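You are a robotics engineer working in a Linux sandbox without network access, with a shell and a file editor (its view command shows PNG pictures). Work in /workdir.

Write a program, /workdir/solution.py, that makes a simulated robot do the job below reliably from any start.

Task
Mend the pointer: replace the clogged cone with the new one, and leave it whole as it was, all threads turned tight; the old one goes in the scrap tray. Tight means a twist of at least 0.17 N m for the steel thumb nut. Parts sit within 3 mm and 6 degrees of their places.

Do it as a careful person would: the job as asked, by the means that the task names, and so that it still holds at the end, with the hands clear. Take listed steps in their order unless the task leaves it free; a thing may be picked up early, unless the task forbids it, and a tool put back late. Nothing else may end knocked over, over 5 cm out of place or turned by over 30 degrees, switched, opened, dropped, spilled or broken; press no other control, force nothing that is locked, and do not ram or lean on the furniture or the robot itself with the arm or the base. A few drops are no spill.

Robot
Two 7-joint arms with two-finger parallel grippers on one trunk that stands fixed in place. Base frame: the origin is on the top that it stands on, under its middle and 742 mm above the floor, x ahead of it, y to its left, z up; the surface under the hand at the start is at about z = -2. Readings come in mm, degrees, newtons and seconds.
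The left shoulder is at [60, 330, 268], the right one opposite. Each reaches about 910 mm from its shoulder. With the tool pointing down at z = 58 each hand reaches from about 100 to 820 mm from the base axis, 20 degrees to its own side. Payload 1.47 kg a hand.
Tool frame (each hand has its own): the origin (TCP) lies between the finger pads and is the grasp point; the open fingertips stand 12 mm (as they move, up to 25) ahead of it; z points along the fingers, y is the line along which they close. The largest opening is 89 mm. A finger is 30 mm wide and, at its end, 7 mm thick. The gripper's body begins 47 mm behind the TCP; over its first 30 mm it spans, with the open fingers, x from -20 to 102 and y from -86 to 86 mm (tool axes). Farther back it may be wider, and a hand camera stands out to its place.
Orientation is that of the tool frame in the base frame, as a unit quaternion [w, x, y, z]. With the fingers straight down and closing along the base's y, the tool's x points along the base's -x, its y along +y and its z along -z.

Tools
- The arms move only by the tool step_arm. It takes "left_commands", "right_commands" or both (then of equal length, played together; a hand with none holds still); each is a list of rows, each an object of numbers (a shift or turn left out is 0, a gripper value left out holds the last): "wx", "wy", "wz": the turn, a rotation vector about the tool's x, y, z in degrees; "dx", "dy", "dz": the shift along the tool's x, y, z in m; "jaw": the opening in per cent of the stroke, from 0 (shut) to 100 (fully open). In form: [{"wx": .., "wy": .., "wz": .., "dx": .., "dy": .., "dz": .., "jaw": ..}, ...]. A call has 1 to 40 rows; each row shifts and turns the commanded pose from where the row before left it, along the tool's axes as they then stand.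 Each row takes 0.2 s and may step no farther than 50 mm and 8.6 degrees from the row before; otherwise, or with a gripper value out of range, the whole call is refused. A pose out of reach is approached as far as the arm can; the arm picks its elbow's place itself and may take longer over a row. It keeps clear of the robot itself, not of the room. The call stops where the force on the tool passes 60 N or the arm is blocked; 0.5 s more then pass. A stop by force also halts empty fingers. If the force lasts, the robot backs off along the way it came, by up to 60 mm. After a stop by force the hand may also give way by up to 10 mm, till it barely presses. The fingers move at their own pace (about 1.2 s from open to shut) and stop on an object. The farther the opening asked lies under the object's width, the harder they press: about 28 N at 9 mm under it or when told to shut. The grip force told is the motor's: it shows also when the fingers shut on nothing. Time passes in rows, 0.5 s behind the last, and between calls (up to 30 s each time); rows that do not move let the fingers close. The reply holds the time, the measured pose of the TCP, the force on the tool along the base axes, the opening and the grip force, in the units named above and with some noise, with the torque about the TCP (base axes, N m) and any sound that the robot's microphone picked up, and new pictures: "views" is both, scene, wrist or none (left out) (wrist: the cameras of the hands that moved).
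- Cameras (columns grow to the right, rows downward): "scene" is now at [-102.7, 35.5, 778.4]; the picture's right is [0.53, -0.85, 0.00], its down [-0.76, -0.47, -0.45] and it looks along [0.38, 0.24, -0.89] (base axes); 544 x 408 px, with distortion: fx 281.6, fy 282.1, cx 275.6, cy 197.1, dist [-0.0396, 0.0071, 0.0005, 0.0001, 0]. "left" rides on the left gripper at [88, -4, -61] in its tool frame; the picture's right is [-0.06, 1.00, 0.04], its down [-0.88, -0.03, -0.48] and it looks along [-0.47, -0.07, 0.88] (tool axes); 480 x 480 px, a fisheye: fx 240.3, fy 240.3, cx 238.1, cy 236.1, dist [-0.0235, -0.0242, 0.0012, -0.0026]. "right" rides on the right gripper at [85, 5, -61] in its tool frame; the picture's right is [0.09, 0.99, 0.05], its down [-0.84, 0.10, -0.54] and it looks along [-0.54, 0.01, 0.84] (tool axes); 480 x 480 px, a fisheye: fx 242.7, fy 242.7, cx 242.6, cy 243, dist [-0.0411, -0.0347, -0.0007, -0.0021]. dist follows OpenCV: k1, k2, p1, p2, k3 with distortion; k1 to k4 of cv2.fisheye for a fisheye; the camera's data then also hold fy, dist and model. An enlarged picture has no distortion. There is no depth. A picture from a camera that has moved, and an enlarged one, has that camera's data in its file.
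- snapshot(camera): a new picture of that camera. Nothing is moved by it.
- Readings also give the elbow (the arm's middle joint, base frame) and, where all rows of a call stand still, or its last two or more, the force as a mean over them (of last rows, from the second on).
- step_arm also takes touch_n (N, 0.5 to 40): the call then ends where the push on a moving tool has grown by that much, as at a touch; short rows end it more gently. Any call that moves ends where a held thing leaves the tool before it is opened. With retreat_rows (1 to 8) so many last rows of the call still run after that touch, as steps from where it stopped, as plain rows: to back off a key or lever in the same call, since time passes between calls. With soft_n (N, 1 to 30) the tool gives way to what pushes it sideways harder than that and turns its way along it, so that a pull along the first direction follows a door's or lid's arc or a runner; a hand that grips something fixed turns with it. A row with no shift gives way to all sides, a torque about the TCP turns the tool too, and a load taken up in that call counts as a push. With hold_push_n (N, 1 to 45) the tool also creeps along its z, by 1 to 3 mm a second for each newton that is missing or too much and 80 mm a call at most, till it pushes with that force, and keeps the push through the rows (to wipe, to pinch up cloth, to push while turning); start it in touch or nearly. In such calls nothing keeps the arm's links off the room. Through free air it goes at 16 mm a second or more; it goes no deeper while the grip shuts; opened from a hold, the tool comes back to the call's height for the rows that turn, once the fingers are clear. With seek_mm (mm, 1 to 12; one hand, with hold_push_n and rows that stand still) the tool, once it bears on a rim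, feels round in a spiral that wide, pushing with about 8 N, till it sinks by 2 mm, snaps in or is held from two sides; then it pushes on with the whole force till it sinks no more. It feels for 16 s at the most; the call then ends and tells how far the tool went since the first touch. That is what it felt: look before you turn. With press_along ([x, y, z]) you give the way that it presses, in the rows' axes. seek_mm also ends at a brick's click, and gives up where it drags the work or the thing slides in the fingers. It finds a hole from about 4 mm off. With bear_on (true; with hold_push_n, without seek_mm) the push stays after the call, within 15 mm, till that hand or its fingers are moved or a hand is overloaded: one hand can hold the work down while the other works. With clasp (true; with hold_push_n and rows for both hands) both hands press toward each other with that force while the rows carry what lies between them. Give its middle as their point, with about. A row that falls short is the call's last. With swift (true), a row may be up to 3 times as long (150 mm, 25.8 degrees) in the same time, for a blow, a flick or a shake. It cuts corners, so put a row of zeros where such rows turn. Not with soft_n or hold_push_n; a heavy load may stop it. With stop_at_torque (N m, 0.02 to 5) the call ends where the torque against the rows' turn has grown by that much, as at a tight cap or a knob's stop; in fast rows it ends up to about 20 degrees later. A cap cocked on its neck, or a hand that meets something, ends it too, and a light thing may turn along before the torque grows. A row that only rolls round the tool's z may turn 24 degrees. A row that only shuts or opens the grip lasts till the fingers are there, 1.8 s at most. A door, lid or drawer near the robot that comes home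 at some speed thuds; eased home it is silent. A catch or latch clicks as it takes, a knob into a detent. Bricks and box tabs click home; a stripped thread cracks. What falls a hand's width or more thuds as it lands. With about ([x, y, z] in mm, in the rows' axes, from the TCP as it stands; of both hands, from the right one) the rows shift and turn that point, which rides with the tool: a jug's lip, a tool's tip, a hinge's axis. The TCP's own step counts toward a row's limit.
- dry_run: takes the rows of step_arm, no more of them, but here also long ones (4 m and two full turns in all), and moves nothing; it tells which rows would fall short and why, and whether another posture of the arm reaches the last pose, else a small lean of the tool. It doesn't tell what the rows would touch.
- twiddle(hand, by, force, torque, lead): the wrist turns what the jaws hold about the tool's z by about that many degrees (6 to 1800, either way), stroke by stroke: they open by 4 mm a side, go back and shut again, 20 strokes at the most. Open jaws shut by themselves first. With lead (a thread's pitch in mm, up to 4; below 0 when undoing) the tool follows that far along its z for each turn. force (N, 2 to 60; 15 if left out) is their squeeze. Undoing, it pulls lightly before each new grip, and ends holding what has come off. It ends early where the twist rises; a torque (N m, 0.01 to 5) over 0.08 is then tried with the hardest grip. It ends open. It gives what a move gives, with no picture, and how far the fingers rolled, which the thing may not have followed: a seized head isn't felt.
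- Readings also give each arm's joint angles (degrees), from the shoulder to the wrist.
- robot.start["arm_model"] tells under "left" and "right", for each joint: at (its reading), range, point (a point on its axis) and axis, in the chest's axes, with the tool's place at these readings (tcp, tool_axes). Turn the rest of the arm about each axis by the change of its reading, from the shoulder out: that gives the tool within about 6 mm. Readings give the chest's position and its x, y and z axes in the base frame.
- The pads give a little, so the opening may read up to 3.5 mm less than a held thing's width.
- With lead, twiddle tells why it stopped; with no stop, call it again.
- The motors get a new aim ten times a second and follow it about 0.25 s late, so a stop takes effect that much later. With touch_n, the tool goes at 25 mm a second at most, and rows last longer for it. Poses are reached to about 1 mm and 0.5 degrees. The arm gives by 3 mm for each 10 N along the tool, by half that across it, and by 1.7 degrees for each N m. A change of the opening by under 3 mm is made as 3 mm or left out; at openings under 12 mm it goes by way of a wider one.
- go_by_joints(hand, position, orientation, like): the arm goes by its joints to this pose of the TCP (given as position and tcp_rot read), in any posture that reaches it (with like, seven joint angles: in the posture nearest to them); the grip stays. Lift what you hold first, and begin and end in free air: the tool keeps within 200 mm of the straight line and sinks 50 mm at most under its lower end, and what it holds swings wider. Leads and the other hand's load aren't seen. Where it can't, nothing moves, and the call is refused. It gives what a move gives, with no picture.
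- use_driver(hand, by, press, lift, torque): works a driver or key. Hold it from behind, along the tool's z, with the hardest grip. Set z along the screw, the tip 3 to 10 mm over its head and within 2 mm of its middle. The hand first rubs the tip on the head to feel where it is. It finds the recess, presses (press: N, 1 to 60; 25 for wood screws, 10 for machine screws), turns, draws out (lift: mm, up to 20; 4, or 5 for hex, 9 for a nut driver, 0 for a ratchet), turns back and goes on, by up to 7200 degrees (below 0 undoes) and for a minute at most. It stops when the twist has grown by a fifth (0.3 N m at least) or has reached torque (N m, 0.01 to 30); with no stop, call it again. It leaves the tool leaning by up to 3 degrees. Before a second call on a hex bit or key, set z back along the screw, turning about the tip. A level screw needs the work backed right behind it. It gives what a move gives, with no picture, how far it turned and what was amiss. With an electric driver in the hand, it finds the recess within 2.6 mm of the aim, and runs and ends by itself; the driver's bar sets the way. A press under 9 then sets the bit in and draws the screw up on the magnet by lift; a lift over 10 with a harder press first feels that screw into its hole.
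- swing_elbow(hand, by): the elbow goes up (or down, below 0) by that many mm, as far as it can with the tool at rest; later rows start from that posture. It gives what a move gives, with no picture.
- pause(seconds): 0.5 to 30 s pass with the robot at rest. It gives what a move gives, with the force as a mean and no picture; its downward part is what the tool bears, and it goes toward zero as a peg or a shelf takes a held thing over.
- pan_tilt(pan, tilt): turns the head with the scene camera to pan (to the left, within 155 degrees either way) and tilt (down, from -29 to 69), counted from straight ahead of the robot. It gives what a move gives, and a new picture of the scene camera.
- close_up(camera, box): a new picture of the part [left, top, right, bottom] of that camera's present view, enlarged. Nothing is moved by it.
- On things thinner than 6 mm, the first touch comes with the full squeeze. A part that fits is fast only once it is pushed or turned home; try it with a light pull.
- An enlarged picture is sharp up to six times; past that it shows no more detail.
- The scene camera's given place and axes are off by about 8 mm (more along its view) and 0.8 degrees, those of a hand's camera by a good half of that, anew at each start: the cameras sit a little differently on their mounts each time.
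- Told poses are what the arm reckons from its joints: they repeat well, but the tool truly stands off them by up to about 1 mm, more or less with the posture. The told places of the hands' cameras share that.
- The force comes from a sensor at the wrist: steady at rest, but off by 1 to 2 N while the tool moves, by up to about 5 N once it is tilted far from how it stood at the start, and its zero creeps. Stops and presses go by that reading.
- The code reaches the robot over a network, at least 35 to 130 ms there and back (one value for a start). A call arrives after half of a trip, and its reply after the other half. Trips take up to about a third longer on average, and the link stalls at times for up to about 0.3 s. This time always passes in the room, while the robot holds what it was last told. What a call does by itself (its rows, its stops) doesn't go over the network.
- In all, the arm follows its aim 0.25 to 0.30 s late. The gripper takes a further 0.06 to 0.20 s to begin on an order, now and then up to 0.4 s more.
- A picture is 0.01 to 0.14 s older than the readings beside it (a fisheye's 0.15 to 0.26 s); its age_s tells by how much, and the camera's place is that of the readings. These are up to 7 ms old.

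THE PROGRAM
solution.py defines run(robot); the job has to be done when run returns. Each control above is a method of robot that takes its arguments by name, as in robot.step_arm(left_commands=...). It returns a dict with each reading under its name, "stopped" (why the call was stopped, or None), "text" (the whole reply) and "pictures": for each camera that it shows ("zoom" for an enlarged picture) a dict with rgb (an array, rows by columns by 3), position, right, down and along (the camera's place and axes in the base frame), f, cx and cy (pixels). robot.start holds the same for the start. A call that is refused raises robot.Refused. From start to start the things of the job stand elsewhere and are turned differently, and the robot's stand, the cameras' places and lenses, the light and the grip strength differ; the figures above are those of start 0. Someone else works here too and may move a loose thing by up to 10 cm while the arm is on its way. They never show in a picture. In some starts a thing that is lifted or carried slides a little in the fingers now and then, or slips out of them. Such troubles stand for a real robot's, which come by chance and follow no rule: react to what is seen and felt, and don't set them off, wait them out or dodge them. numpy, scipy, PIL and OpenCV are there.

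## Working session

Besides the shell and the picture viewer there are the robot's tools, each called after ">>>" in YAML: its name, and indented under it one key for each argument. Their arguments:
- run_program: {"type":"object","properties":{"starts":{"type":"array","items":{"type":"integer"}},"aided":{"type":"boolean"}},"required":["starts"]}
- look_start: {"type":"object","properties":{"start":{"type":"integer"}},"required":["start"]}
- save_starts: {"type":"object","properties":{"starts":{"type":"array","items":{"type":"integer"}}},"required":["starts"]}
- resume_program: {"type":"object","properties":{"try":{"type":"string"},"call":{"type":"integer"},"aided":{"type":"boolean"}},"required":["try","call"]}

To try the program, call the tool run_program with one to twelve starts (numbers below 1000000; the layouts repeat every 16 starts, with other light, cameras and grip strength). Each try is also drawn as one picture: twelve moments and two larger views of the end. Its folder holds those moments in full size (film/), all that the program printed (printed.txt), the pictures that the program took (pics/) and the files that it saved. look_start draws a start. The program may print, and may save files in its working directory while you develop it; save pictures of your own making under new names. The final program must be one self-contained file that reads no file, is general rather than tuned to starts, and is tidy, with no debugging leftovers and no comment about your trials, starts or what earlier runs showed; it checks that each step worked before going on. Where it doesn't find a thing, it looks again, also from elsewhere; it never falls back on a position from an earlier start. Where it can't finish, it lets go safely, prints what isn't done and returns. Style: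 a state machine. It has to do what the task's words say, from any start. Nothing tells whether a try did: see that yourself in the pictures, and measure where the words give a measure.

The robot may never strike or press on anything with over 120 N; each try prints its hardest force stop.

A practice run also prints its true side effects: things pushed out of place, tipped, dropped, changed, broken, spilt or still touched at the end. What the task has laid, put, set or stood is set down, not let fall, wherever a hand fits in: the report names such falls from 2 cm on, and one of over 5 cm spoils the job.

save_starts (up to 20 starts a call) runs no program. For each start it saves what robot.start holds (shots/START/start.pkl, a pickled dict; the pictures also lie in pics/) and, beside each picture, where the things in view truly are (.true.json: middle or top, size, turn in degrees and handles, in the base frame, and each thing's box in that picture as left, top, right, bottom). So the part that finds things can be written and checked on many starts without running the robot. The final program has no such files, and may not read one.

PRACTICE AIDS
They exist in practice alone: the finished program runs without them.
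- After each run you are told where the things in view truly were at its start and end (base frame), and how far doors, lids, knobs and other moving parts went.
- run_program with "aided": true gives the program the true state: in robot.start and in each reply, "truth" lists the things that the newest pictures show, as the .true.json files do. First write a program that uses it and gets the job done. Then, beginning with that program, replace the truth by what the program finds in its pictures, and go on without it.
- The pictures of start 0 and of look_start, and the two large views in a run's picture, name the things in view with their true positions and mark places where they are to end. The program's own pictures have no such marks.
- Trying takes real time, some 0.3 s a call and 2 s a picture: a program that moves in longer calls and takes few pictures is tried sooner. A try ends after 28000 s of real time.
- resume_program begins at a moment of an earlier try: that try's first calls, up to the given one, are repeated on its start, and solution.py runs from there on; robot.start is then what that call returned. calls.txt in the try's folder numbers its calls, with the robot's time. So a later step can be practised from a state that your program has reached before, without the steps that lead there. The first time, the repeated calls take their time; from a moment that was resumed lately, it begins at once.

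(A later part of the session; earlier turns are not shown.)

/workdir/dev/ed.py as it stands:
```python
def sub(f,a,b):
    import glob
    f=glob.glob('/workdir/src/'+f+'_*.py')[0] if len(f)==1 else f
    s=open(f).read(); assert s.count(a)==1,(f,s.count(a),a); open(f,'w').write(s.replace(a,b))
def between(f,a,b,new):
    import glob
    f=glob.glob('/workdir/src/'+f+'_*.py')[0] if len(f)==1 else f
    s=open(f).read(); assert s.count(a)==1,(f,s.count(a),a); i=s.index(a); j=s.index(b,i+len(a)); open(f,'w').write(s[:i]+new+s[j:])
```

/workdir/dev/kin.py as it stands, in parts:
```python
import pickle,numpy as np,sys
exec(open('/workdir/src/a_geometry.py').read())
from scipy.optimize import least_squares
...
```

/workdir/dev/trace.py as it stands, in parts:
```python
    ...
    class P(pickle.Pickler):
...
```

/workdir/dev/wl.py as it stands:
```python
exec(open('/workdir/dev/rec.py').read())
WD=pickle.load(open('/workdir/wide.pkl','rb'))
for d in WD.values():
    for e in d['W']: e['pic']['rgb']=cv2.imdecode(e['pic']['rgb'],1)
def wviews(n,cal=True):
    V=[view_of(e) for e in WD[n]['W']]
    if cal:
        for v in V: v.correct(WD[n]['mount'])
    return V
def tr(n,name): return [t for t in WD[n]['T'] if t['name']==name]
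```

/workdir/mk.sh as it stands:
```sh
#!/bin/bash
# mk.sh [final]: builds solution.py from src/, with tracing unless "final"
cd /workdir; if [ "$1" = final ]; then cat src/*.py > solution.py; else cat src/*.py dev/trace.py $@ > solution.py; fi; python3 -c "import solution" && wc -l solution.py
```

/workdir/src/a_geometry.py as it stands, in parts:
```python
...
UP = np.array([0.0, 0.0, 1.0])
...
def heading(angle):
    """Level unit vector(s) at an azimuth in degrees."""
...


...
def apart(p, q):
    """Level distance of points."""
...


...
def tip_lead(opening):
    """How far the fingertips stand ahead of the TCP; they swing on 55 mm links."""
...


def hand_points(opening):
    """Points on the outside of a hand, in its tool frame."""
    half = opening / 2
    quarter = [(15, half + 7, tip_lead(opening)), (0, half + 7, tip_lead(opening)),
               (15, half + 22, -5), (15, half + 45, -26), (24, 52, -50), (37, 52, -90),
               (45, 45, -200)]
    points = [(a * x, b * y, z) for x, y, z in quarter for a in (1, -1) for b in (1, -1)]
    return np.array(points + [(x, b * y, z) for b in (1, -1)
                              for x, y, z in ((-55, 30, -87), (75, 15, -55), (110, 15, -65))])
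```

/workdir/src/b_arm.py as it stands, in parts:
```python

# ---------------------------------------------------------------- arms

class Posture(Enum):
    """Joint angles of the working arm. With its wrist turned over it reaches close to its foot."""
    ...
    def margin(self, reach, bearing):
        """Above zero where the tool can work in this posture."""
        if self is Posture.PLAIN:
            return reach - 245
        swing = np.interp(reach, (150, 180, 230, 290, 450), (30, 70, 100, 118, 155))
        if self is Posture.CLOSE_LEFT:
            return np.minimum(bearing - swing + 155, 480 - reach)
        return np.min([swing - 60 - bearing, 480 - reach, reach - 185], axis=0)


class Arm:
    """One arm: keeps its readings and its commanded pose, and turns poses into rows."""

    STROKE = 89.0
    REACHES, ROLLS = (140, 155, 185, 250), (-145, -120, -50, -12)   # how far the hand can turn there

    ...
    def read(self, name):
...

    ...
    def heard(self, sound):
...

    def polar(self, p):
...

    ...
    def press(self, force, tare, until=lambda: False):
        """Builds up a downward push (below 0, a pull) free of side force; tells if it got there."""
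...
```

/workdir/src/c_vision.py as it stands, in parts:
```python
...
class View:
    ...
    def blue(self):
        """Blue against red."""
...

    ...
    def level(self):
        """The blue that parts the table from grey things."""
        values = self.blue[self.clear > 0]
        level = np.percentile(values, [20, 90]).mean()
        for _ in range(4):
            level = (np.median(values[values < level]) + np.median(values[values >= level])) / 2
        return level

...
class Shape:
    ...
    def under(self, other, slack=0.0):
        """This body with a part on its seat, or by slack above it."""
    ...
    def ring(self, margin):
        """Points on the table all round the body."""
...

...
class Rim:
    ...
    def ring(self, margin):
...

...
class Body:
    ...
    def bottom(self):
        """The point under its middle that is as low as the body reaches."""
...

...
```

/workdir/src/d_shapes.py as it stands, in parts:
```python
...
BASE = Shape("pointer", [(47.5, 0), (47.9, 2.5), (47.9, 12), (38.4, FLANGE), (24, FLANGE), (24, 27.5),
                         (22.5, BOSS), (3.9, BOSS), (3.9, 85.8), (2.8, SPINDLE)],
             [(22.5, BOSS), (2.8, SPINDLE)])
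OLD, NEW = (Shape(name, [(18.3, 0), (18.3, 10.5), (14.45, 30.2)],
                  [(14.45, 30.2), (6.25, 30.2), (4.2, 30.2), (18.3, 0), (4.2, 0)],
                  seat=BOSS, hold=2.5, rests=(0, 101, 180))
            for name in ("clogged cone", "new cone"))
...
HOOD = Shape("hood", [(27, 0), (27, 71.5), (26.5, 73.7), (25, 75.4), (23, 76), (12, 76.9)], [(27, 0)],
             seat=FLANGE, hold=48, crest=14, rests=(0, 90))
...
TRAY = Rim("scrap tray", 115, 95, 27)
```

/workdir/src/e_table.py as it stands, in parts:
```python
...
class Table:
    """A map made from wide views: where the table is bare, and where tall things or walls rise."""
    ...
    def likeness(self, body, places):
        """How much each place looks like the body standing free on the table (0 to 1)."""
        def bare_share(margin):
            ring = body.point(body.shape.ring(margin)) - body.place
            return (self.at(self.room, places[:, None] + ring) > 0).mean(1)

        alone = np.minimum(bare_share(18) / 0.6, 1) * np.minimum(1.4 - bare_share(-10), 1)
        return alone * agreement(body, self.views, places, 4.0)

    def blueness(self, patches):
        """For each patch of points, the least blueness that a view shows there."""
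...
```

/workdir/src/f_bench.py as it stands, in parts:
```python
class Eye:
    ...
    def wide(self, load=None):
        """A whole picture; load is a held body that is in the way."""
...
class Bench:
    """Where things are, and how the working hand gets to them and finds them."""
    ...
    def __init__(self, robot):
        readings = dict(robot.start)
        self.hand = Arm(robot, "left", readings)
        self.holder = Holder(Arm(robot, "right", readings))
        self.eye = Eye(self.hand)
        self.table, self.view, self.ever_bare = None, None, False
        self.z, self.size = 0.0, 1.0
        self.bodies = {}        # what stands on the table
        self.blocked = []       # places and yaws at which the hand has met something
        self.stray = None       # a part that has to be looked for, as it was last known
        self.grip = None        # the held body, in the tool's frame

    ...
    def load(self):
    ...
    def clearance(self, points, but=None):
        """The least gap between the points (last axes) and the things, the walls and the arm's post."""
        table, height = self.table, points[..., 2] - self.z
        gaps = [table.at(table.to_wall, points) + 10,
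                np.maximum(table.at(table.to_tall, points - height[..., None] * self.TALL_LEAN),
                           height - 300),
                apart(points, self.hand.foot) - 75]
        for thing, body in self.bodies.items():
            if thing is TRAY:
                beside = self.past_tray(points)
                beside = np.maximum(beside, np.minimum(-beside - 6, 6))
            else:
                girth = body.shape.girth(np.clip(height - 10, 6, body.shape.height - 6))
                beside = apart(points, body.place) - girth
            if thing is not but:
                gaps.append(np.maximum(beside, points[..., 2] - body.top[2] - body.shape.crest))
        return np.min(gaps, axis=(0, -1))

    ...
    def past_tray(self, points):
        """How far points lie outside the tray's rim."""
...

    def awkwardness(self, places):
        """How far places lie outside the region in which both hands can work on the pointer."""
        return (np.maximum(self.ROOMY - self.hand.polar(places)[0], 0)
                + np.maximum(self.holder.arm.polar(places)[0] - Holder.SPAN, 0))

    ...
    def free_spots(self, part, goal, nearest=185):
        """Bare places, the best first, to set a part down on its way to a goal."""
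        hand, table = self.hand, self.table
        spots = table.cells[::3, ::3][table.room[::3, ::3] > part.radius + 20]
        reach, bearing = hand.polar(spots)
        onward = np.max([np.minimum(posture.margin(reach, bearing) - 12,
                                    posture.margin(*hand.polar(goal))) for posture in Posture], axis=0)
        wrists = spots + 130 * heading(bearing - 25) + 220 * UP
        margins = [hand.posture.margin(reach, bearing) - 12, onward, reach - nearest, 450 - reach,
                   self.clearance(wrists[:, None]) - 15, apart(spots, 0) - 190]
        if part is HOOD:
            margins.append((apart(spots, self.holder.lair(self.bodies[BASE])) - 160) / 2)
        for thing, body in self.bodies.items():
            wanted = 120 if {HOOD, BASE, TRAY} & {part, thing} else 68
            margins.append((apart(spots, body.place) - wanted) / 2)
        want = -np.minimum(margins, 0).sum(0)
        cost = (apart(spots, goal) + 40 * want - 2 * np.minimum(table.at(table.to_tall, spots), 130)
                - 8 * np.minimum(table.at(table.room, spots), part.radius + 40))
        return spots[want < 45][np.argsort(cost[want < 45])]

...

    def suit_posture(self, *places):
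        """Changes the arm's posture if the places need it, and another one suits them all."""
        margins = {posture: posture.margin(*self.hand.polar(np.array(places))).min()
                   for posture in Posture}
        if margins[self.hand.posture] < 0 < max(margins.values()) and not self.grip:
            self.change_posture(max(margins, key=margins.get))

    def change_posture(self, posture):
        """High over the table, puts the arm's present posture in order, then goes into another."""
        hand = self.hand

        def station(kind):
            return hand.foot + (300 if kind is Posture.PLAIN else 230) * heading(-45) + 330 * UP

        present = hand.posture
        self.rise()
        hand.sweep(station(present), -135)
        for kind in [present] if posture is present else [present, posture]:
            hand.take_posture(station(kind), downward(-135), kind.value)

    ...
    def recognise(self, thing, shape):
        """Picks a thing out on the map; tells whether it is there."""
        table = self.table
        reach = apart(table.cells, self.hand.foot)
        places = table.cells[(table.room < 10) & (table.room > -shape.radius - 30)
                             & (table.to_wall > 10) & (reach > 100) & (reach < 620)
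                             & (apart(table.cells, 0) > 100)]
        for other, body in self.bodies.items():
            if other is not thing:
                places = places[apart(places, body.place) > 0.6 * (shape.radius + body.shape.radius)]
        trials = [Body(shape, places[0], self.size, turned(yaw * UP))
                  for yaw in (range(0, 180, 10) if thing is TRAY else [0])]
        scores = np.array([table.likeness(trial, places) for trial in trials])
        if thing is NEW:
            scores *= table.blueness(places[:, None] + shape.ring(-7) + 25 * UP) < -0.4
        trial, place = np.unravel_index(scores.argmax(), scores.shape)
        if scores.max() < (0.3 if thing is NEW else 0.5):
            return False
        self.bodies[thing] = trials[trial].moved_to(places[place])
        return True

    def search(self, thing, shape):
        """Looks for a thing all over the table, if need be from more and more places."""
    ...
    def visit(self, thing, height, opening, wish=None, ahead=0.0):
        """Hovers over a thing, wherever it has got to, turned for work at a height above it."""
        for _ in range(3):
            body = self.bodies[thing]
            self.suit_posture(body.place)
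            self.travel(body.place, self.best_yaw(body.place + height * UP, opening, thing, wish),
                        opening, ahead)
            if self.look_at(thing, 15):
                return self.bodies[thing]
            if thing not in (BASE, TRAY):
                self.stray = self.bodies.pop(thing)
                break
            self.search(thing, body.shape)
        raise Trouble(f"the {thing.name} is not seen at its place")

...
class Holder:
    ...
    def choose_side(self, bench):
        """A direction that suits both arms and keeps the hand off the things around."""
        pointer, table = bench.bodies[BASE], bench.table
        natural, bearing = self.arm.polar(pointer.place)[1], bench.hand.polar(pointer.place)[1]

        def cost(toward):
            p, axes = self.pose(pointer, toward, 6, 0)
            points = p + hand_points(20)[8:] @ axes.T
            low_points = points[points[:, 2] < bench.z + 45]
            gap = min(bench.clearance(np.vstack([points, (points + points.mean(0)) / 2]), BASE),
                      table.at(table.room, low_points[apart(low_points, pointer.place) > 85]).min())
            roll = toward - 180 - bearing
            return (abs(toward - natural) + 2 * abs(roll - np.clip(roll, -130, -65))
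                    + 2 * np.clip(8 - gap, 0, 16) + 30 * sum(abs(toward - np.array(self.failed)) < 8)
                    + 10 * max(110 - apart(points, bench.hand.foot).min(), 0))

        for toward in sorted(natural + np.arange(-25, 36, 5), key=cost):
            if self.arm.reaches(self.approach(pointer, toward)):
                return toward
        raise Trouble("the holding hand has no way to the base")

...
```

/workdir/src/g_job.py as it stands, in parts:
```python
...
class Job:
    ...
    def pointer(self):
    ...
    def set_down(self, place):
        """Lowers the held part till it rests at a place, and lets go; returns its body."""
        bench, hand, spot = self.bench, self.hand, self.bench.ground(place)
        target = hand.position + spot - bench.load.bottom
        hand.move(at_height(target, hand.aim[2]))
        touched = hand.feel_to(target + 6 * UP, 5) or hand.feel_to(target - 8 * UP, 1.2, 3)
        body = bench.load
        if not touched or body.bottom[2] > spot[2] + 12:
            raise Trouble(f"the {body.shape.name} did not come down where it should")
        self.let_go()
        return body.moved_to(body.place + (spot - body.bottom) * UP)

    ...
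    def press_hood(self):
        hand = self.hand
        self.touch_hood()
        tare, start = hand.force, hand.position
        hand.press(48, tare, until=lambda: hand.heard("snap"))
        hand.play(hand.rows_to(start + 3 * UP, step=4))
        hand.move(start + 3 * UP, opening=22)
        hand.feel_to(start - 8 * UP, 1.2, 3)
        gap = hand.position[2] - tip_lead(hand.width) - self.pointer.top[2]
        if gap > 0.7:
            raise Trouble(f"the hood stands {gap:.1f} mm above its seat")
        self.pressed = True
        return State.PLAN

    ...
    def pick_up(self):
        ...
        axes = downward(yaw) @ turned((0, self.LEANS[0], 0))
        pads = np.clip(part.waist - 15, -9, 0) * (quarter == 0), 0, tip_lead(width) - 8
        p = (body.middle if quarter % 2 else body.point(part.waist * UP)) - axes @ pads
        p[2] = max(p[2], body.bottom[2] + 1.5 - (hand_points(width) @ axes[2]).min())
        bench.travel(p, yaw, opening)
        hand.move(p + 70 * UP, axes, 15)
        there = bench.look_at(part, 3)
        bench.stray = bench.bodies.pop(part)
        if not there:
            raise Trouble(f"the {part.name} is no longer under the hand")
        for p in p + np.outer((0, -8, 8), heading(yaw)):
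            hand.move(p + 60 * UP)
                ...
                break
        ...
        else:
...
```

```bash
cd /workdir && cp -r src /tmp/src_before_056 && python3 - <<'E'
exec(open('dev/ed.py').read())
# 1 tray
sub('c','''            level = (np.median(values[values < level]) + np.median(values[values >= level])) / 2
        return level''','''            grey, table = np.median(values[values < level]), np.median(values[values >= level])
            level = (grey + table) / 2
        return 0.4 * grey + 0.6 * table''')
sub('e','''        alone = np.minimum(bare_share(18) / 0.6, 1) * np.minimum(1.4 - bare_share(-10), 1)
''','''        alone = np.minimum(bare_share(18) / 0.6, 1)
        if body.shape is not TRAY:      # whose floor may mirror the table's colour
            alone *= np.minimum(1.4 - bare_share(-10), 1)
''')
sub('f','''        places = table.cells[(table.room < 10) & (table.room > -shape.radius - 30)
''','''        places = table.cells[(table.room < 0.65 * shape.radius) & (table.room > -shape.radius - 30)
''')
E
./mk.sh >/dev/null; cat dev/rec.py dev/mkwide.py; grep -n "level" src/*.py
```

```text
import sys; sys.path.insert(0,'/workdir/dev')
from data import *
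import time
exec(src('a','b','c','d','e','f'))
_s=open('/workdir/dev/ba.py').read(); exec(_s[_s.index('def rays'):_s.index('if __name__')])
def view_of(e):
    v=View(e['pic'],(e['p'],e['R'])); v.correct(e['mount']); v.clear=cv2.imdecode(e['clear'],0); v.e=e; return v
def body_of(f,shape=None):
    b=Body(shape or Shape(f['name'],f['profile'],f['creases']),f['place'],f['size'],f['axes']); b.support=f['support']; return b
def show(v,b=None,txt='',k=2):
    im=draw(v,*([b.outline(v)[0]] if b else []),k=k); cv2.putText(im,txt,(5,15*k),0,.45*k,(0,255,255),k); return im
import pickle,glob,os
out=pickle.load(open('/workdir/wide.pkl','rb')) if os.path.exists('/workdir/wide.pkl') else {}
for d in sorted(glob.glob('/workdir/runs/*'))[::-1]:
    n=int(d.split('start')[-1])
    if n in out or not os.path.exists(d+'/data.pkl'): continue
    try: D=pickle.load(open(d+'/data.pkl','rb'))
    except Exception: continue
    if not isinstance(D,list) or not D or not isinstance(D[0],dict) or 'clear' not in D[0]: continue
    W=[e for e in D[:3] if 'wide' in e.get('tag','') and e['tag'].startswith('survey')]
    M=[e for e in D if 'pull_hood' in e['tag']]
    if len(W)<3 or not M or not W[0]['truth']: continue
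    T={}
    for e in W+D[:12]:
        for t in e['truth']:
            if 'centre' in t: T.setdefault((t['name'],tuple(t['centre']) if 'block' in t['name'] else 0),t)
    out[n]=dict(W=W,mount=M[0]['mount'],z=M[0]['z'],size=M[0]['size'],T=list(T.values()))
pickle.dump(out,open('/workdir/wide.pkl','wb')); print(len(out),sorted(out))
src/c_vision.py:66:    def level(self):
src/c_vision.py:69:        level = np.percentile(values, [20, 90]).mean()
src/c_vision.py:71:            grey, table = np.median(values[values < level]), np.median(values[values >= level])
src/c_vision.py:72:            level = (grey + table) / 2
src/c_vision.py:78:        return ndimage.binary_opening((self.blue > self.level) & (self.clear > 0), iterations=1)
src/e_table.py:46:        return np.min([np.median(view.pick((view.blue - view.level) * view.clear, view.project(patches)),
src/f_bench.py:309:                         for view in views]) < views[0].level - 0.6
src/f_bench.py:329:                views[-1].level = self.table.views[0].level
```

```bash
cd /workdir && nproc && cat > /tmp/t1.py <<'E'
exec(open('/workdir/dev/wl.py').read())
from multiprocessing import Pool
class H: foot=np.array([60,330,0.])
def one(n):
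    d=WD[n]; out=[]
    b=Bench.__new__(Bench); b.hand=H; b.bodies={}; b.size=d['size']; b.z=d['z']; b.doubted=[]
    names={t['name'] for t in d['T']}
    for thing,shape,name,cal in((BASE,BASE.under(HOOD),'base',False),(NEW,NEW,'new',True),(TRAY,TRAY,'tray',True)):
        b.table=Table(wviews(n,cal),d['z'] if cal else 0); b.size=d['size'] if cal else 1
        t=[t for t in d['T'] if name in t['name']]
        if not t: out.append(name+'?'+str(names)); continue
        c=np.array(t[0]['centre'])
        S=[]; l0=b.table.likeness
        def l(body,places): 
            s=l0(body,places); S.append((s,places)); return s
        b.table.likeness=l
        ok=b.recognise(thing,shape)
        sc=np.max([s for s,_ in S],0); P=S[0][1]; near=apart(P,c)<25
        ex=''
        if thing is NEW:
            bl=b.table.blueness(P[:, None] + shape.ring(-7) + 25 * UP); ex=' bl %.2f'%bl[np.argmax(sc*near)]; sc=sc*(bl<-0.4)
        out.append('%s %d err %.0f T %.2f F %.2f%s'%(name,ok,apart(b.bodies[thing].place,c) if ok else -1,sc[near].max(),sc[~near].max(),ex))
    v=b.table.views[0]; vals=v.blue[v.clear>0]
    return n,out,'g %.2f l %.2f'%(np.median(vals[vals<v.level]),v.level)
if __name__=='__main__':
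    with Pool(4) as p:
        for n,o,x in p.imap(one,sorted(WD)): print(n,' | '.join(o),x,flush=True)
E
python3 -c "
import pickle
d=pickle.load(open('/workdir/wide.pkl','rb'))
print({t['name'] for t in d[105]['T']})"
```

```text
2
{'new cone', 'tone scale frame', 'pointer base', 'pointer hood', 'tone block', 'leaflet', 'scrap tray'}
```

```bash
cd /workdir && sed -i 's/Pool(4)/Pool(2)/' /tmp/t1.py && cp /tmp/t1.py dev/trec.py && time OMP_NUM_THREADS=1 python3 /tmp/t1.py 2>&1 | sed 's/ err / e/g'
```

```text
0 base 1 e7 T 0.74 F 0.37 | new 1 e2 T 0.63 F 0.16 bl -0.84 | tray 1 e4 T 0.81 F 0.55 g -0.03 l 0.10
1 base 1 e3 T 0.78 F 0.40 | new 1 e4 T 0.64 F 0.21 bl -1.21 | tray 1 e3 T 0.79 F 0.46 g -0.08 l 0.12
2 base 1 e3 T 0.75 F 0.45 | new 1 e2 T 0.77 F 0.21 bl -1.20 | tray 1 e1 T 0.83 F 0.57 g 0.04 l 0.24
3 base 1 e4 T 0.70 F 0.46 | new 1 e2 T 0.80 F 0.16 bl -1.07 | tray 1 e3 T 0.77 F 0.50 g -0.08 l 0.08
4 base 1 e1 T 0.74 F 0.41 | new 1 e2 T 0.65 F 0.20 bl -0.74 | tray 1 e6 T 0.80 F 0.61 g -0.04 l 0.17
5 base 1 e3 T 0.77 F 0.30 | new 1 e3 T 0.65 F 0.22 bl -0.85 | tray 1 e2 T 0.88 F 0.56 g 0.09 l 0.34
6 base 1 e4 T 0.76 F 0.45 | new 1 e3 T 0.73 F 0.18 bl -0.74 | tray 1 e6 T 0.81 F 0.56 g -0.06 l 0.07
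7 base 1 e4 T 0.82 F 0.37 | new 1 e3 T 0.71 F 0.12 bl -0.88 | tray 1 e2 T 0.76 F 0.46 g -0.03 l 0.12
8 base 1 e3 T 0.65 F 0.30 | new 1 e1 T 0.68 F 0.23 bl -0.86 | tray 1 e11 T 0.68 F 0.48 g 0.02 l 0.21
9 base 1 e6 T 0.81 F 0.45 | new 1 e1 T 0.81 F 0.21 bl -0.87 | tray 1 e1 T 0.84 F 0.49 g -0.05 l 0.19
10 base 1 e5 T 0.85 F 0.43 | new 1 e3 T 0.66 F 0.20 bl -0.78 | tray 1 e4 T 0.86 F 0.52 g -0.08 l 0.06
11 base 1 e9 T 0.60 F 0.32 | new 1 e1 T 0.62 F 0.24 bl -0.78 | tray 1 e5 T 0.82 F 0.61 g 0.14 l 0.34
12 base 1 e4 T 0.84 F 0.40 | new 1 e2 T 0.64 F 0.18 bl -0.88 | tray 1 e4 T 0.82 F 0.47 g 0.01 l 0.17
13 base 1 e3 T 0.80 F 0.44 | new 1 e2 T 0.73 F 0.26 bl -0.89 | tray 1 e4 T 0.84 F 0.57 g 0.01 l 0.21
14 base 1 e8 T 0.78 F 0.45 | new 1 e3 T 0.78 F 0.25 bl -0.98 | tray 1 e0 T 0.71 F 0.55 g 0.06 l 0.20
15 base 1 e4 T 0.85 F 0.49 | new 1 e2 T 0.80 F 0.10 bl -1.32 | tray 1 e3 T 0.87 F 0.54 g -0.08 l 0.14
17 base 1 e4 T 0.84 F 0.38 | new 1 e3 T 0.87 F 0.17 bl -1.15 | tray 1 e3 T 0.85 F 0.46 g 0.01 l 0.18
18 base 1 e4 T 0.76 F 0.45 | new 1 e4 T 0.63 F 0.21 bl -0.97 | tray 1 e6 T 0.77 F 0.53 g 0.04 l 0.23
19 base 1 e3 T 0.83 F 0.49 | new 1 e2 T 0.83 F 0.18 bl -1.27 | tray 1 e2 T 0.78 F 0.49 g -0.07 l 0.14
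20 base 1 e6 T 0.89 F 0.43 | new 1 e2 T 0.81 F 0.22 bl -0.78 | tray 1 e1 T 0.80 F 0.57 g 0.02 l 0.21
21 base 1 e4 T 0.76 F 0.29 | new 1 e2 T 0.58 F 0.19 bl -0.86 | tray 1 e5 T 0.87 F 0.58 g -0.11 l 0.06
22 base 1 e8 T 0.79 F 0.48 | new 1 e3 T 0.68 F 0.18 bl -0.86 | tray 1 e6 T 0.79 F 0.51 g -0.01 l 0.21
23 base 1 e7 T 0.81 F 0.38 | new 1 e3 T 0.71 F 0.12 bl -0.72 | tray 1 e2 T 0.88 F 0.55 g -0.00 l 0.13
24 base 1 e4 T 0.73 F 0.36 | new 1 e1 T 0.81 F 0.25 bl -1.09 | tray 1 e16 T 0.68 F 0.60 g -0.02 l 0.21
25 base 1 e3 T 0.81 F 0.46 | new 1 e1 T 0.86 F 0.19 bl -1.21 | tray 1 e4 T 0.80 F 0.56 g -0.15 l 0.01
26 base 1 e3 T 0.88 F 0.41 | new 1 e2 T 0.87 F 0.25 bl -0.93 | tray 1 e3 T 0.85 F 0.52 g -0.10 l 0.14
28 base 1 e1 T 0.85 F 0.35 | new 1 e2 T 0.70 F 0.22 bl -0.92 | tray 1 e2 T 0.85 F 0.48 g -0.04 l 0.18
29 base 1 e2 T 0.87 F 0.45 | new 1 e2 T 0.70 F 0.11 bl -0.89 | tray 1 e4 T 0.84 F 0.55 g 0.02 l 0.17
31 base 1 e4 T 0.76 F 0.46 | new 1 e2 T 0.75 F 0.15 bl -1.12 | tray 1 e12 T 0.77 F 0.53 g 0.03 l 0.20
32 base 1 e3 T 0.86 F 0.39 | new 1 e2 T 0.75 F 0.19 bl -0.75 | tray 1 e1 T 0.85 F 0.57 g 0.02 l 0.17
33 base 1 e3 T 0.84 F 0.38 | new 1 e4 T 0.80 F 0.18 bl -1.19 | tray 1 e3 T 0.80 F 0.52 g -0.11 l 0.06
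38 base 1 e4 T 0.80 F 0.42 | new 1 e4 T 0.71 F 0.19 bl -0.80 | tray 1 e1 T 0.81 F 0.48 g -0.16 l -0.01
42 base 1 e9 T 0.72 F 0.38 | new 1 e2 T 0.77 F 0.17 bl -1.17 | tray 1 e4 T 0.82 F 0.50 g 0.00 l 0.16
44 base 1 e1 T 0.79 F 0.41 | new 1 e2 T 0.70 F 0.19 bl -0.81 | tray 1 e2 T 0.88 F 0.45 g -0.05 l 0.13
59 base 1 e2 T 0.88 F 0.31 | new 1 e1 T 0.66 F 0.24 bl -0.61 | tray 1 e6 T 0.81 F 0.58 g 0.02 l 0.15
69 base 1 e2 T 0.79 F 0.28 | new 1 e2 T 0.68 F 0.19 bl -0.77 | tray 1 e5 T 0.89 F 0.56 g -0.00 l 0.21
98 base 1 e6 T 0.69 F 0.45 | new 1 e4 T 0.74 F 0.25 bl -1.08 | tray 1 e6 T 0.74 F 0.52 g -0.03 l 0.11
100 base 1 e4 T 0.86 F 0.45 | new 1 e3 T 0.74 F 0.24 bl -1.04 | tray 1 e6 T 0.81 F 0.53 g -0.08 l 0.11
103 base 1 e4 T 0.80 F 0.34 | new 1 e2 T 0.75 F 0.17 bl -0.97 | tray 1 e3 T 0.80 F 0.50 g -0.06 l 0.13
104 base 1 e6 T 0.77 F 0.35 | new 1 e1 T 0.81 F 0.16 bl -1.02 | tray 1 e6 T 0.76 F 0.64 g -0.04 l 0.10
105 base 1 e6 T 0.80 F 0.48 | new 1 e1 T 0.82 F 0.19 bl -1.07 | tray 1 e1 T 0.80 F 0.58 g 0.00 l 0.18
107 base 1 e7 T 0.68 F 0.32 | new 1 e1 T 0.67 F 0.22 bl -0.70 | tray 1 e6 T 0.74 F 0.54 g -0.05 l 0.10
109 base 1 e8 T 0.79 F 0.42 | new 1 e2 T 0.74 F 0.21 bl -1.18 | tray 1 e4 T 0.78 F 0.55 g 0.06 l 0.29
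110 base 1 e1 T 0.88 F 0.47 | new 1 e3 T 0.79 F 0.12 bl -0.85 | tray 1 e0 T 0.82 F 0.49 g -0.00 l 0.12
real	3m2.672s
user	5m47.412s
sys	0m2.617s
```

```bash
cd /workdir && python3 - <<'E'
exec(open('dev/ed.py').read())
# 1: doubt, blocked spots
sub('f','''        self.blocked = []       # places and yaws at which the hand has met something
''','''        self.blocked = []       # places and yaws at which the hand has met something
        self.doubts = []        # places that were not what the map made them seem
''')
sub('f','''        trial, place = np.unravel_index(scores.argmax(), scores.shape)
        if scores.max() < (0.3 if thing is NEW else 0.5):
            return False
''','''        if scores.max() < (0.3 if thing is NEW else 0.5):
            return False
        trial, place = np.unravel_index((scores * 0.8 ** self.doubt(places)).argmax(), scores.shape)
''')
sub('f','''    def awkwardness(self, places):''','''    def doubt(self, places):
        return sum(apart(places, place) < 45 for place in self.doubts)

    def awkwardness(self, places):''')
sub('f','''                break
            self.search(thing, body.shape)''','''                break
            self.doubts.append(body.place)
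            self.search(thing, body.shape)''')
sub('f','''        spots = table.cells[::3, ::3][table.room[::3, ::3] > part.radius + 20]
        reach, bearing = hand.polar(spots)
        onward = np.max([np.minimum(posture.margin(reach, bearing) - 12,
                                    posture.margin(*hand.polar(goal))) for posture in Posture], axis=0)
        wrists = spots + 130 * heading(bearing - 25) + 220 * UP
        margins = [hand.posture.margin(reach, bearing) - 12, onward, reach - nearest, 450 - reach,
''','''        spots = table.cells[::3, ::3][table.room[::3, ::3] > part.radius + 20]
        spots = spots[(self.past_tray(spots) > part.radius + 20) & (self.doubt(spots) == 0)]
        reach, bearing = hand.polar(spots)
        eases = {posture: np.minimum(posture.margin(reach, bearing) - 12,
                                     self.elbow_room(posture, spots) / 3) for posture in Posture}
        onward = np.max([np.minimum(eases[posture], posture.margin(*hand.polar(goal)))
                         for posture in Posture], axis=0)
        wrists = spots + 130 * heading(bearing - 25) + 220 * UP
        margins = [eases[hand.posture], onward, reach - nearest, 450 - reach,
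''')
sub('g','''        if not touched or body.bottom[2] > spot[2] + 12:
''','''        if not touched or body.bottom[2] > spot[2] + 12:
            bench.doubts.append(spot)
''')
# 2
between('a','def hand_points(opening):','''

# ---------------------------------------------------------------- arms''','''def hand_points(opening):
    """Points on the outside of a hand, in its tool frame; the first eight are on the fingertips."""
    half = opening / 2
    quarter = [(15, half + 7, tip_lead(opening)), (0, half + 7, tip_lead(opening)),
               (15, half + 22, -5), (15, half + 45, -26), (24, 52, -50), (37, 52, -90),
               (45, 45, -200)]
    side = [(-55, 30, -87), (50, 5, -52), (75, 15, -55), (92, 5, -58), (110, 15, -65)]
    return np.array([(a * x, b * y, z) for x, y, z in quarter for a in (1, -1) for b in (1, -1)]
                    + [(x, b * y, z) for x, y, z in side for b in (1, -1)])
''')
sub('f','''                beside = apart(points, body.place) - girth
''','''                beside = apart(points, body.place) - np.maximum(girth, 12)
''')
sub('g','''        if not there:
            raise''','''        if not there:
            bench.blocked.append((p, yaw))
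            raise''')
# 3
sub('g','''        hand.press(48, tare, until=lambda: hand.heard("snap"))
''','''        firm = hand.press(48, tare, until=lambda: hand.heard("snap"))
''')
sub('g','''        if gap > 0.7:
''','''        if gap > (2.0 if firm else 0.5):
''')
# 4a
sub('b','''        return np.min([swing - 60 - bearing, 480 - reach, reach - 185], axis=0)
''','''        return np.min([swing - 60 - bearing, 480 - reach, reach - 185], axis=0)

    def sprawl(self, reach, bearing):
        """How far to the left of the arm's foot its elbow may get."""
        along, aside = {Posture.PLAIN: (reach / 2 - 210, 150), Posture.CLOSE_LEFT: (reach - 220, 230),
                        Posture.CLOSE_RIGHT: (reach - 195, 290)}[self]
        return along * heading(bearing)[..., 1] + aside * heading(bearing)[..., 0]
''')
between('f','''    def suit_posture(self, *places):''','''    def change_posture''','''    def elbow_room(self, posture, places):
        """The gap between the elbow and a wall that may rise from the table's left edge."""
        edge = self.table.cells[self.table.to_wall > 0, 1].max()
        return edge - self.hand.foot[1] - posture.sprawl(*self.hand.polar(places))

    def suit_posture(self, *places):
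        """Changes the arm's posture if a place needs it, or to the best one for several places."""
        hand, places = self.hand, np.array(places)
        margins = {posture: posture.margin(*hand.polar(places)).min() for posture in Posture}
        able = [posture for posture in Posture if margins[posture] > 0]
        if self.grip or not able or (len(places) == 1 and hand.posture in able):
            return
        best = max(able, key=lambda posture: (min(0, *self.elbow_room(posture, places)),
                                              posture is Posture.PLAIN and margins[posture] > 10,
                                              posture is hand.posture, margins[posture]))
        if best is not hand.posture:
            self.change_posture(best)

''')
# 4b
sub('f','''        natural, bearing = self.arm.polar(pointer.place)[1], bench.hand.polar(pointer.place)[1]
''','''        (reach, natural), bearing = self.arm.polar(pointer.place), bench.hand.polar(pointer.place)[1]
        natural -= np.interp(reach, (480, 560), (20, 0))    # close by, straight out is a singular way
''')
E
./mk.sh; python3 - <<'E'
exec(open('/workdir/dev/wl.py').read())
for n in range(16):
    t=Table(wviews(n),WD[n]['z']); c=t.cells[t.to_wall>0]
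    print(n,c[:,1].max(),[int(c[abs(c[:,0]-x)<3,1].max()) if (abs(c[:,0]-x)<3).any() else None for x in (0,60,120,200,300,400,500)])
E
```

```text
1919 solution.py
0 685.0 [620, 630, 645, 660, 680, 685, 670]
1 680.0 [600, 615, 630, 655, 680, 585, 445]
2 645.0 [390, 480, 530, 580, 620, 645, 645]
3 680.0 [525, 555, 585, 625, 660, 675, 680]
4 745.0 [500, 600, 645, 690, 725, 745, 745]
5 650.0 [575, 595, 610, 630, 625, 490, 350]
6 730.0 [555, 590, 625, 670, 710, 725, 730]
7 625.0 [595, 615, 625, 625, 625, 625, 620]
8 590.0 [560, 575, 590, 585, 575, 565, 550]
9 720.0 [625, 640, 660, 685, 710, 720, 720]
10 675.0 [600, 610, 625, 645, 665, 675, 675]
11 655.0 [585, 595, 610, 625, 645, 655, 655]
12 710.0 [640, 650, 665, 685, 705, 710, 700]
13 685.0 [590, 610, 625, 650, 675, 685, 685]
14 685.0 [540, 565, 590, 620, 655, 680, 685]
15 750.0 [610, 640, 665, 700, 735, 750, 750]Traceback (most recent call last):
  File "<stdin>", line 43, in <module>
  File "<string>", line 8, in between
ValueError: substring not found
```

```bash
cd /workdir && python3 - <<'E'
exec(open('dev/ed.py').read())
s=open('src/a_geometry.py').read()
s=s[:s.index('def hand_points(opening):')]+'''def hand_points(opening):
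    """Points on the outside of a hand, in its tool frame; the first eight are on the fingertips."""
    half = opening / 2
    quarter = [(15, half + 7, tip_lead(opening)), (0, half + 7, tip_lead(opening)),
               (15, half + 22, -5), (15, half + 45, -26), (24, 52, -50), (37, 52, -90),
               (45, 45, -200)]
    side = [(-55, 30, -87), (50, 5, -52), (75, 15, -55), (92, 5, -58), (110, 15, -65)]
    return np.array([(a * x, b * y, z) for x, y, z in quarter for a in (1, -1) for b in (1, -1)]
                    + [(x, b * y, z) for x, y, z in side for b in (1, -1)])
'''
open('src/a_geometry.py','w').write(s)
sub('f','''                beside = apart(points, body.place) - girth
''','''                beside = apart(points, body.place) - np.maximum(girth, 12)
''')
sub('g','''        if not there:
            raise''','''        if not there:
            bench.blocked.append((p, yaw))
            raise''')
# 3
sub('g','''        hand.press(48, tare, until=lambda: hand.heard("snap"))
''','''        firm = hand.press(48, tare, until=lambda: hand.heard("snap"))
''')
sub('g','''        if gap > 0.7:
''','''        if gap > (2.0 if firm else 0.5):
''')
# 4a
sub('b','''        return np.min([swing - 60 - bearing, 480 - reach, reach - 185], axis=0)
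''','''        return np.min([swing - 60 - bearing, 480 - reach, reach - 185], axis=0)

    def sprawl(self, reach, bearing):
        """How far to the left of the arm's foot its elbow may get."""
        along, aside = {Posture.PLAIN: (reach / 2 - 210, 150), Posture.CLOSE_LEFT: (reach - 220, 230),
                        Posture.CLOSE_RIGHT: (reach - 195, 290)}[self]
        return along * heading(bearing)[..., 1] + aside * heading(bearing)[..., 0]
''')
between('f','''    def suit_posture(self, *places):''','''    def change_posture''','''    def elbow_room(self, posture, places):
        """The gap between the elbow and a wall that may rise from the table's left edge."""
        edge = self.table.cells[self.table.to_wall > 0, 1].max()
        return edge - self.hand.foot[1] - posture.sprawl(*self.hand.polar(places))

    def suit_posture(self, *places):
        """Changes the arm's posture if a place needs it, or to the best one for several places."""
        hand, places = self.hand, np.array(places)
        margins = {posture: posture.margin(*hand.polar(places)).min() for posture in Posture}
        able = [posture for posture in Posture if margins[posture] > 0]
        if self.grip or not able or (len(places) == 1 and hand.posture in able):
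            return
        best = max(able, key=lambda posture: (min(0, *self.elbow_room(posture, places)),
                                              posture is Posture.PLAIN and margins[posture] > 10,
                                              posture is hand.posture, margins[posture]))
        if best is not hand.posture:
            self.change_posture(best)

''')
# 4b
sub('f','''        natural, bearing = self.arm.polar(pointer.place)[1], bench.hand.polar(pointer.place)[1]
''','''        (reach, natural), bearing = self.arm.polar(pointer.place), bench.hand.polar(pointer.place)[1]
        natural -= np.interp(reach, (480, 560), (20, 0))    # close by, straight out is a singular way
''')
E
./mk.sh; diff -r /tmp/src_before_056 src | grep -c '^>'
```

```text
1938 solution.py
52
```

>>> run_program:
  starts: [98,103,104,105,120]
  aided: true

```text
start 98: the program ran to its end; ended at 686 s after 384 calls; force stops 0; side effects: none; picture: runs/056_start98/film.png
truly, at the start (base frame, mm): new cone middle [438.0, 402.0, 7.0], turned 175.0 degrees; pointer hood middle [366.0, 259.0, 59.0], turned -117.0 degrees; scrap tray top [406.0, 104.0, -5.0], turned -117.0 degrees; scrap tray middle [406.0, 104.0, 4.0], turned -117.0 degrees; tone block middle [418.0, -28.0, 2.0], turned -99.0 degrees; tone block middle [294.0, -17.0, 2.0], turned -58.0 degrees; leaflet middle [642.0, 167.0, 122.0], turned -107.0 degrees; pointer base middle [366.0, 259.0, 36.0], turned -117.0 degrees; tone block middle [457.0, -147.0, 2.0], turned -50.0 degrees; tone scale frame middle [252.0, -238.0, -1.0], turned -103.0 degrees
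truly, at the end (base frame, mm): new cone middle [368.0, 261.0, 36.0], turned 150.0 degrees; clamp collar middle [367.0, 261.0, 59.0], turned -117.0 degrees; steel thumb nut middle [367.0, 262.0, 75.0], turned 68.0 degrees; pointer hood middle [367.0, 262.0, 59.0], turned -117.0 degrees; clogged cone middle [408.0, 108.0, 10.0], turned -136.0 degrees; scrap tray top [406.0, 104.0, -5.0], turned -117.0 degrees; scrap tray middle [406.0, 104.0, 4.0], turned -117.0 degrees; pointer base middle [367.0, 262.0, 36.0], turned -117.0 degrees; tone block middle [418.0, -28.0, 2.0], turned -99.0 degrees; tone block middle [294.0, -17.0, 2.0], turned -58.0 degrees; leaflet middle [642.0, 167.0, 122.0], turned -107.0 degrees; tone block middle [457.0, -147.0, 2.0], turned -50.0 degrees; tone block middle [337.0, -286.0, 2.0], turned 149.0 degrees; tone scale frame middle [252.0, -238.0, -1.0], turned -103.0 degrees; tone block middle [348.0, -423.0, 2.0], turned -72.0 degrees; tone block middle [229.0, -488.0, 2.0], turned -83.0 degrees
PARK: the left hand was stopped: stopped in row 18 (left hand): the held thing left the tool; the commanded pose is now the measured one
FETCH: the nut is no longer under the hand
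FETCH: the nut is not seen at its place
The nut is tightened with 0.28 N m.
The pointer is mended, and the clogged cone is in the scrap tray.

start 103: the program ran to its end; ended at 733 s after 415 calls; force stops 0; side effects: none; picture: runs/056_start103/film.png
truly, at the start (base frame, mm): new cone middle [168.0, 189.0, 10.0], turned -133.0 degrees; pointer hood middle [304.0, 74.0, 62.0], turned -103.0 degrees; scrap tray top [324.0, 287.0, -2.0], turned 82.0 degrees; leaflet middle [569.0, 84.0, 136.0], turned -94.0 degrees; pointer base middle [304.0, 74.0, 39.0], turned -103.0 degrees; tone block middle [336.0, -134.0, 6.0], turned -112.0 degrees; scrap tray middle [324.0, 287.0, 7.0], turned 82.0 degrees; tone block middle [244.0, -134.0, 6.0], turned -38.0 degrees; tone block middle [400.0, -257.0, 6.0], turned 33.0 degrees
truly, at the end (base frame, mm): new cone middle [305.0, 77.0, 40.0], turned -131.0 degrees; clamp collar middle [305.0, 77.0, 63.0], turned -104.0 degrees; steel thumb nut middle [306.0, 78.0, 78.0], turned 83.0 degrees; pointer hood middle [306.0, 78.0, 62.0], turned -103.0 degrees; clogged cone middle [325.0, 288.0, 14.0], turned -63.0 degrees; scrap tray top [324.0, 287.0, -2.0], turned 82.0 degrees; scrap tray middle [324.0, 287.0, 7.0], turned 82.0 degrees; pointer base middle [306.0, 78.0, 39.0], turned -103.0 degrees; tone block middle [400.0, -257.0, 6.0], turned 33.0 degrees; tone block middle [425.0, -387.0, 6.0], turned 172.0 degrees; leaflet middle [569.0, 84.0, 136.0], turned -94.0 degrees; tone block middle [336.0, -134.0, 6.0], turned -112.0 degrees; tone scale frame middle [293.0, -430.0, 2.0], turned -97.0 degrees; tone block middle [244.0, -134.0, 6.0], turned -38.0 degrees; tone block middle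 [403.0, -481.0, 6.0], turned -63.0 degrees
The nut is tightened with 0.28 N m.
FETCH: the hood is not seen at its place
The pointer is mended, and the clogged cone is in the scrap tray.

start 104: the program ran to its end; ended at 723 s after 398 calls; force stops 0; side effects: none; picture: runs/056_start104/film.png
truly, at the start (base frame, mm): new cone middle [165.0, 199.0, 7.0], turned -40.0 degrees; pointer hood middle [260.0, 38.0, 56.0], turned -106.0 degrees; scrap tray top [214.0, -116.0, -4.0], turned -118.0 degrees; leaflet middle [504.0, -16.0, 131.0], turned -93.0 degrees; tone block middle [292.0, -208.0, 3.0], turned -81.0 degrees; tone block middle [393.0, -336.0, 3.0], turned 21.0 degrees; scrap tray middle [214.0, -116.0, 6.0], turned -118.0 degrees; pointer base middle [260.0, 38.0, 34.0], turned -106.0 degrees; tone block middle [218.0, -241.0, 3.0], turned -122.0 degrees; tone block middle [307.0, -447.0, 3.0], turned 155.0 degrees
truly, at the end (base frame, mm): new cone middle [262.0, 40.0, 35.0], turned -44.0 degrees; pointer hood middle [261.0, 40.0, 56.0], turned -104.0 degrees; clogged cone middle [213.0, -121.0, 11.0], turned -121.0 degrees; scrap tray top [214.0, -116.0, -4.0], turned -118.0 degrees; scrap tray middle [214.0, -116.0, 6.0], turned -118.0 degrees; pointer base middle [261.0, 40.0, 34.0], turned -106.0 degrees; tone block middle [292.0, -208.0, 3.0], turned -81.0 degrees; tone block middle [218.0, -241.0, 3.0], turned -122.0 degrees; leaflet middle [504.0, -16.0, 131.0], turned -93.0 degrees; tone block middle [393.0, -336.0, 3.0], turned 21.0 degrees; tone block middle [307.0, -447.0, 3.0], turned 155.0 degrees; tone scale frame middle [199.0, -459.0, -1.0], turned -103.0 degrees
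The nut is tightened with 0.28 N m.
The pointer is mended, and the clogged cone is in the scrap tray.

start 105: the program ran to its end; ended at 664 s after 380 calls; force stops 0; side effects: none; picture: runs/056_start105/film.png
truly, at the start (base frame, mm): new cone middle [244.0, 569.0, 8.0], turned 101.0 degrees; pointer hood middle [305.0, 377.0, 58.0], turned -72.0 degrees; scrap tray top [301.0, 241.0, -3.0], turned -105.0 degrees; tone block middle [444.0, -34.0, 5.0], turned 9.0 degrees; tone block middle [386.0, 112.0, 5.0], turned -68.0 degrees; leaflet middle [527.0, 439.0, 133.0], turned -96.0 degrees; tone block middle [291.0, 110.0, 5.0], turned -51.0 degrees; tone block middle [486.0, -101.0, 5.0], turned -153.0 degrees; tone scale frame middle [323.0, -114.0, 1.0], turned -86.0 degrees; scrap tray middle [301.0, 241.0, 7.0], turned -105.0 degrees; pointer base middle [305.0, 377.0, 36.0], turned -72.0 degrees; tone block middle [482.0, -222.0, 5.0], turned -24.0 degrees; tone block middle [427.0, -308.0, 5.0], turned -88.0 degrees
truly, at the end (base frame, mm): new cone middle [307.0, 381.0, 37.0], turned 1.0 degrees; clamp collar middle [307.0, 380.0, 59.0], turned -67.0 degrees; steel thumb nut middle [306.0, 381.0, 73.0], turned 17.0 degrees; pointer hood middle [306.0, 381.0, 58.0], turned -72.0 degrees; clogged cone middle [303.0, 242.0, 12.0], turned -104.0 degrees; scrap tray top [301.0, 241.0, -3.0], turned -105.0 degrees; scrap tray middle [301.0, 241.0, 7.0], turned -105.0 degrees; pointer base middle [306.0, 381.0, 36.0], turned -72.0 degrees; tone block middle [291.0, 110.0, 5.0], turned -51.0 degrees; tone block middle [386.0, 112.0, 5.0], turned -68.0 degrees; leaflet middle [527.0, 439.0, 133.0], turned -96.0 degrees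; tone block middle [427.0, -308.0, 5.0], turned -88.0 degrees; tone block middle [482.0, -222.0, 5.0], turned -24.0 degrees; tone block middle [331.0, -371.0, 5.0], turned -43.0 degrees; tone block middle [444.0, -34.0, 5.0], turned 9.0 degrees; tone scale frame middle [323.0, -114.0, 1.0], turned -86.0 degrees
FETCH: the collar is no longer under the hand
FETCH: the collar is not seen at its place
The nut is tightened with 0.30 N m.
The pointer is mended, and the clogged cone is in the scrap tray.

start 120: the program ran to its end; ended at 762 s after 438 calls; force stops 3, the hardest at 113 N; side effects: none; picture: runs/056_start120/film.png
truly, at the start (base frame, mm): new cone middle [165.0, 199.0, 7.0], turned -40.0 degrees; pointer hood middle [260.0, 38.0, 56.0], turned -106.0 degrees; scrap tray top [214.0, -116.0, -4.0], turned -118.0 degrees; leaflet middle [504.0, -16.0, 131.0], turned -93.0 degrees; tone block middle [292.0, -208.0, 3.0], turned -81.0 degrees; tone block middle [393.0, -336.0, 3.0], turned 21.0 degrees; scrap tray middle [214.0, -116.0, 6.0], turned -118.0 degrees; pointer base middle [260.0, 38.0, 34.0], turned -106.0 degrees; tone block middle [218.0, -241.0, 3.0], turned -122.0 degrees
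truly, at the end (base frame, mm): new cone middle [267.0, 46.0, 35.0], turned -59.0 degrees; pointer hood middle [266.0, 46.0, 56.0], turned -106.0 degrees; clogged cone middle [215.0, -115.0, 11.0], turned -121.0 degrees; scrap tray top [214.0, -116.0, -4.0], turned -118.0 degrees; scrap tray middle [214.0, -116.0, 6.0], turned -118.0 degrees; pointer base middle [266.0, 46.0, 34.0], turned -108.0 degrees; tone block middle [292.0, -208.0, 3.0], turned -81.0 degrees; tone block middle [218.0, -241.0, 3.0], turned -122.0 degrees; leaflet middle [504.0, -16.0, 131.0], turned -93.0 degrees; tone block middle [393.0, -336.0, 3.0], turned 21.0 degrees; tone block middle [307.0, -447.0, 3.0], turned 155.0 degrees; tone scale frame middle [199.0, -459.0, -1.0], turned -103.0 degrees
TIGHTEN: the left hand was stopped: stopped in row 7 (right hand): the force on the tool passed its limit at 98 N (the readings are from after the stop); the commanded pose is now the measured one
TIGHTEN: the holding hand has no firm purchase on the base
TIGHTEN: the holding hand has no firm purchase on the base
The nut is tightened with 0.29 N m.
The pointer is mended, and the clogged cone is in the scrap tray.
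```

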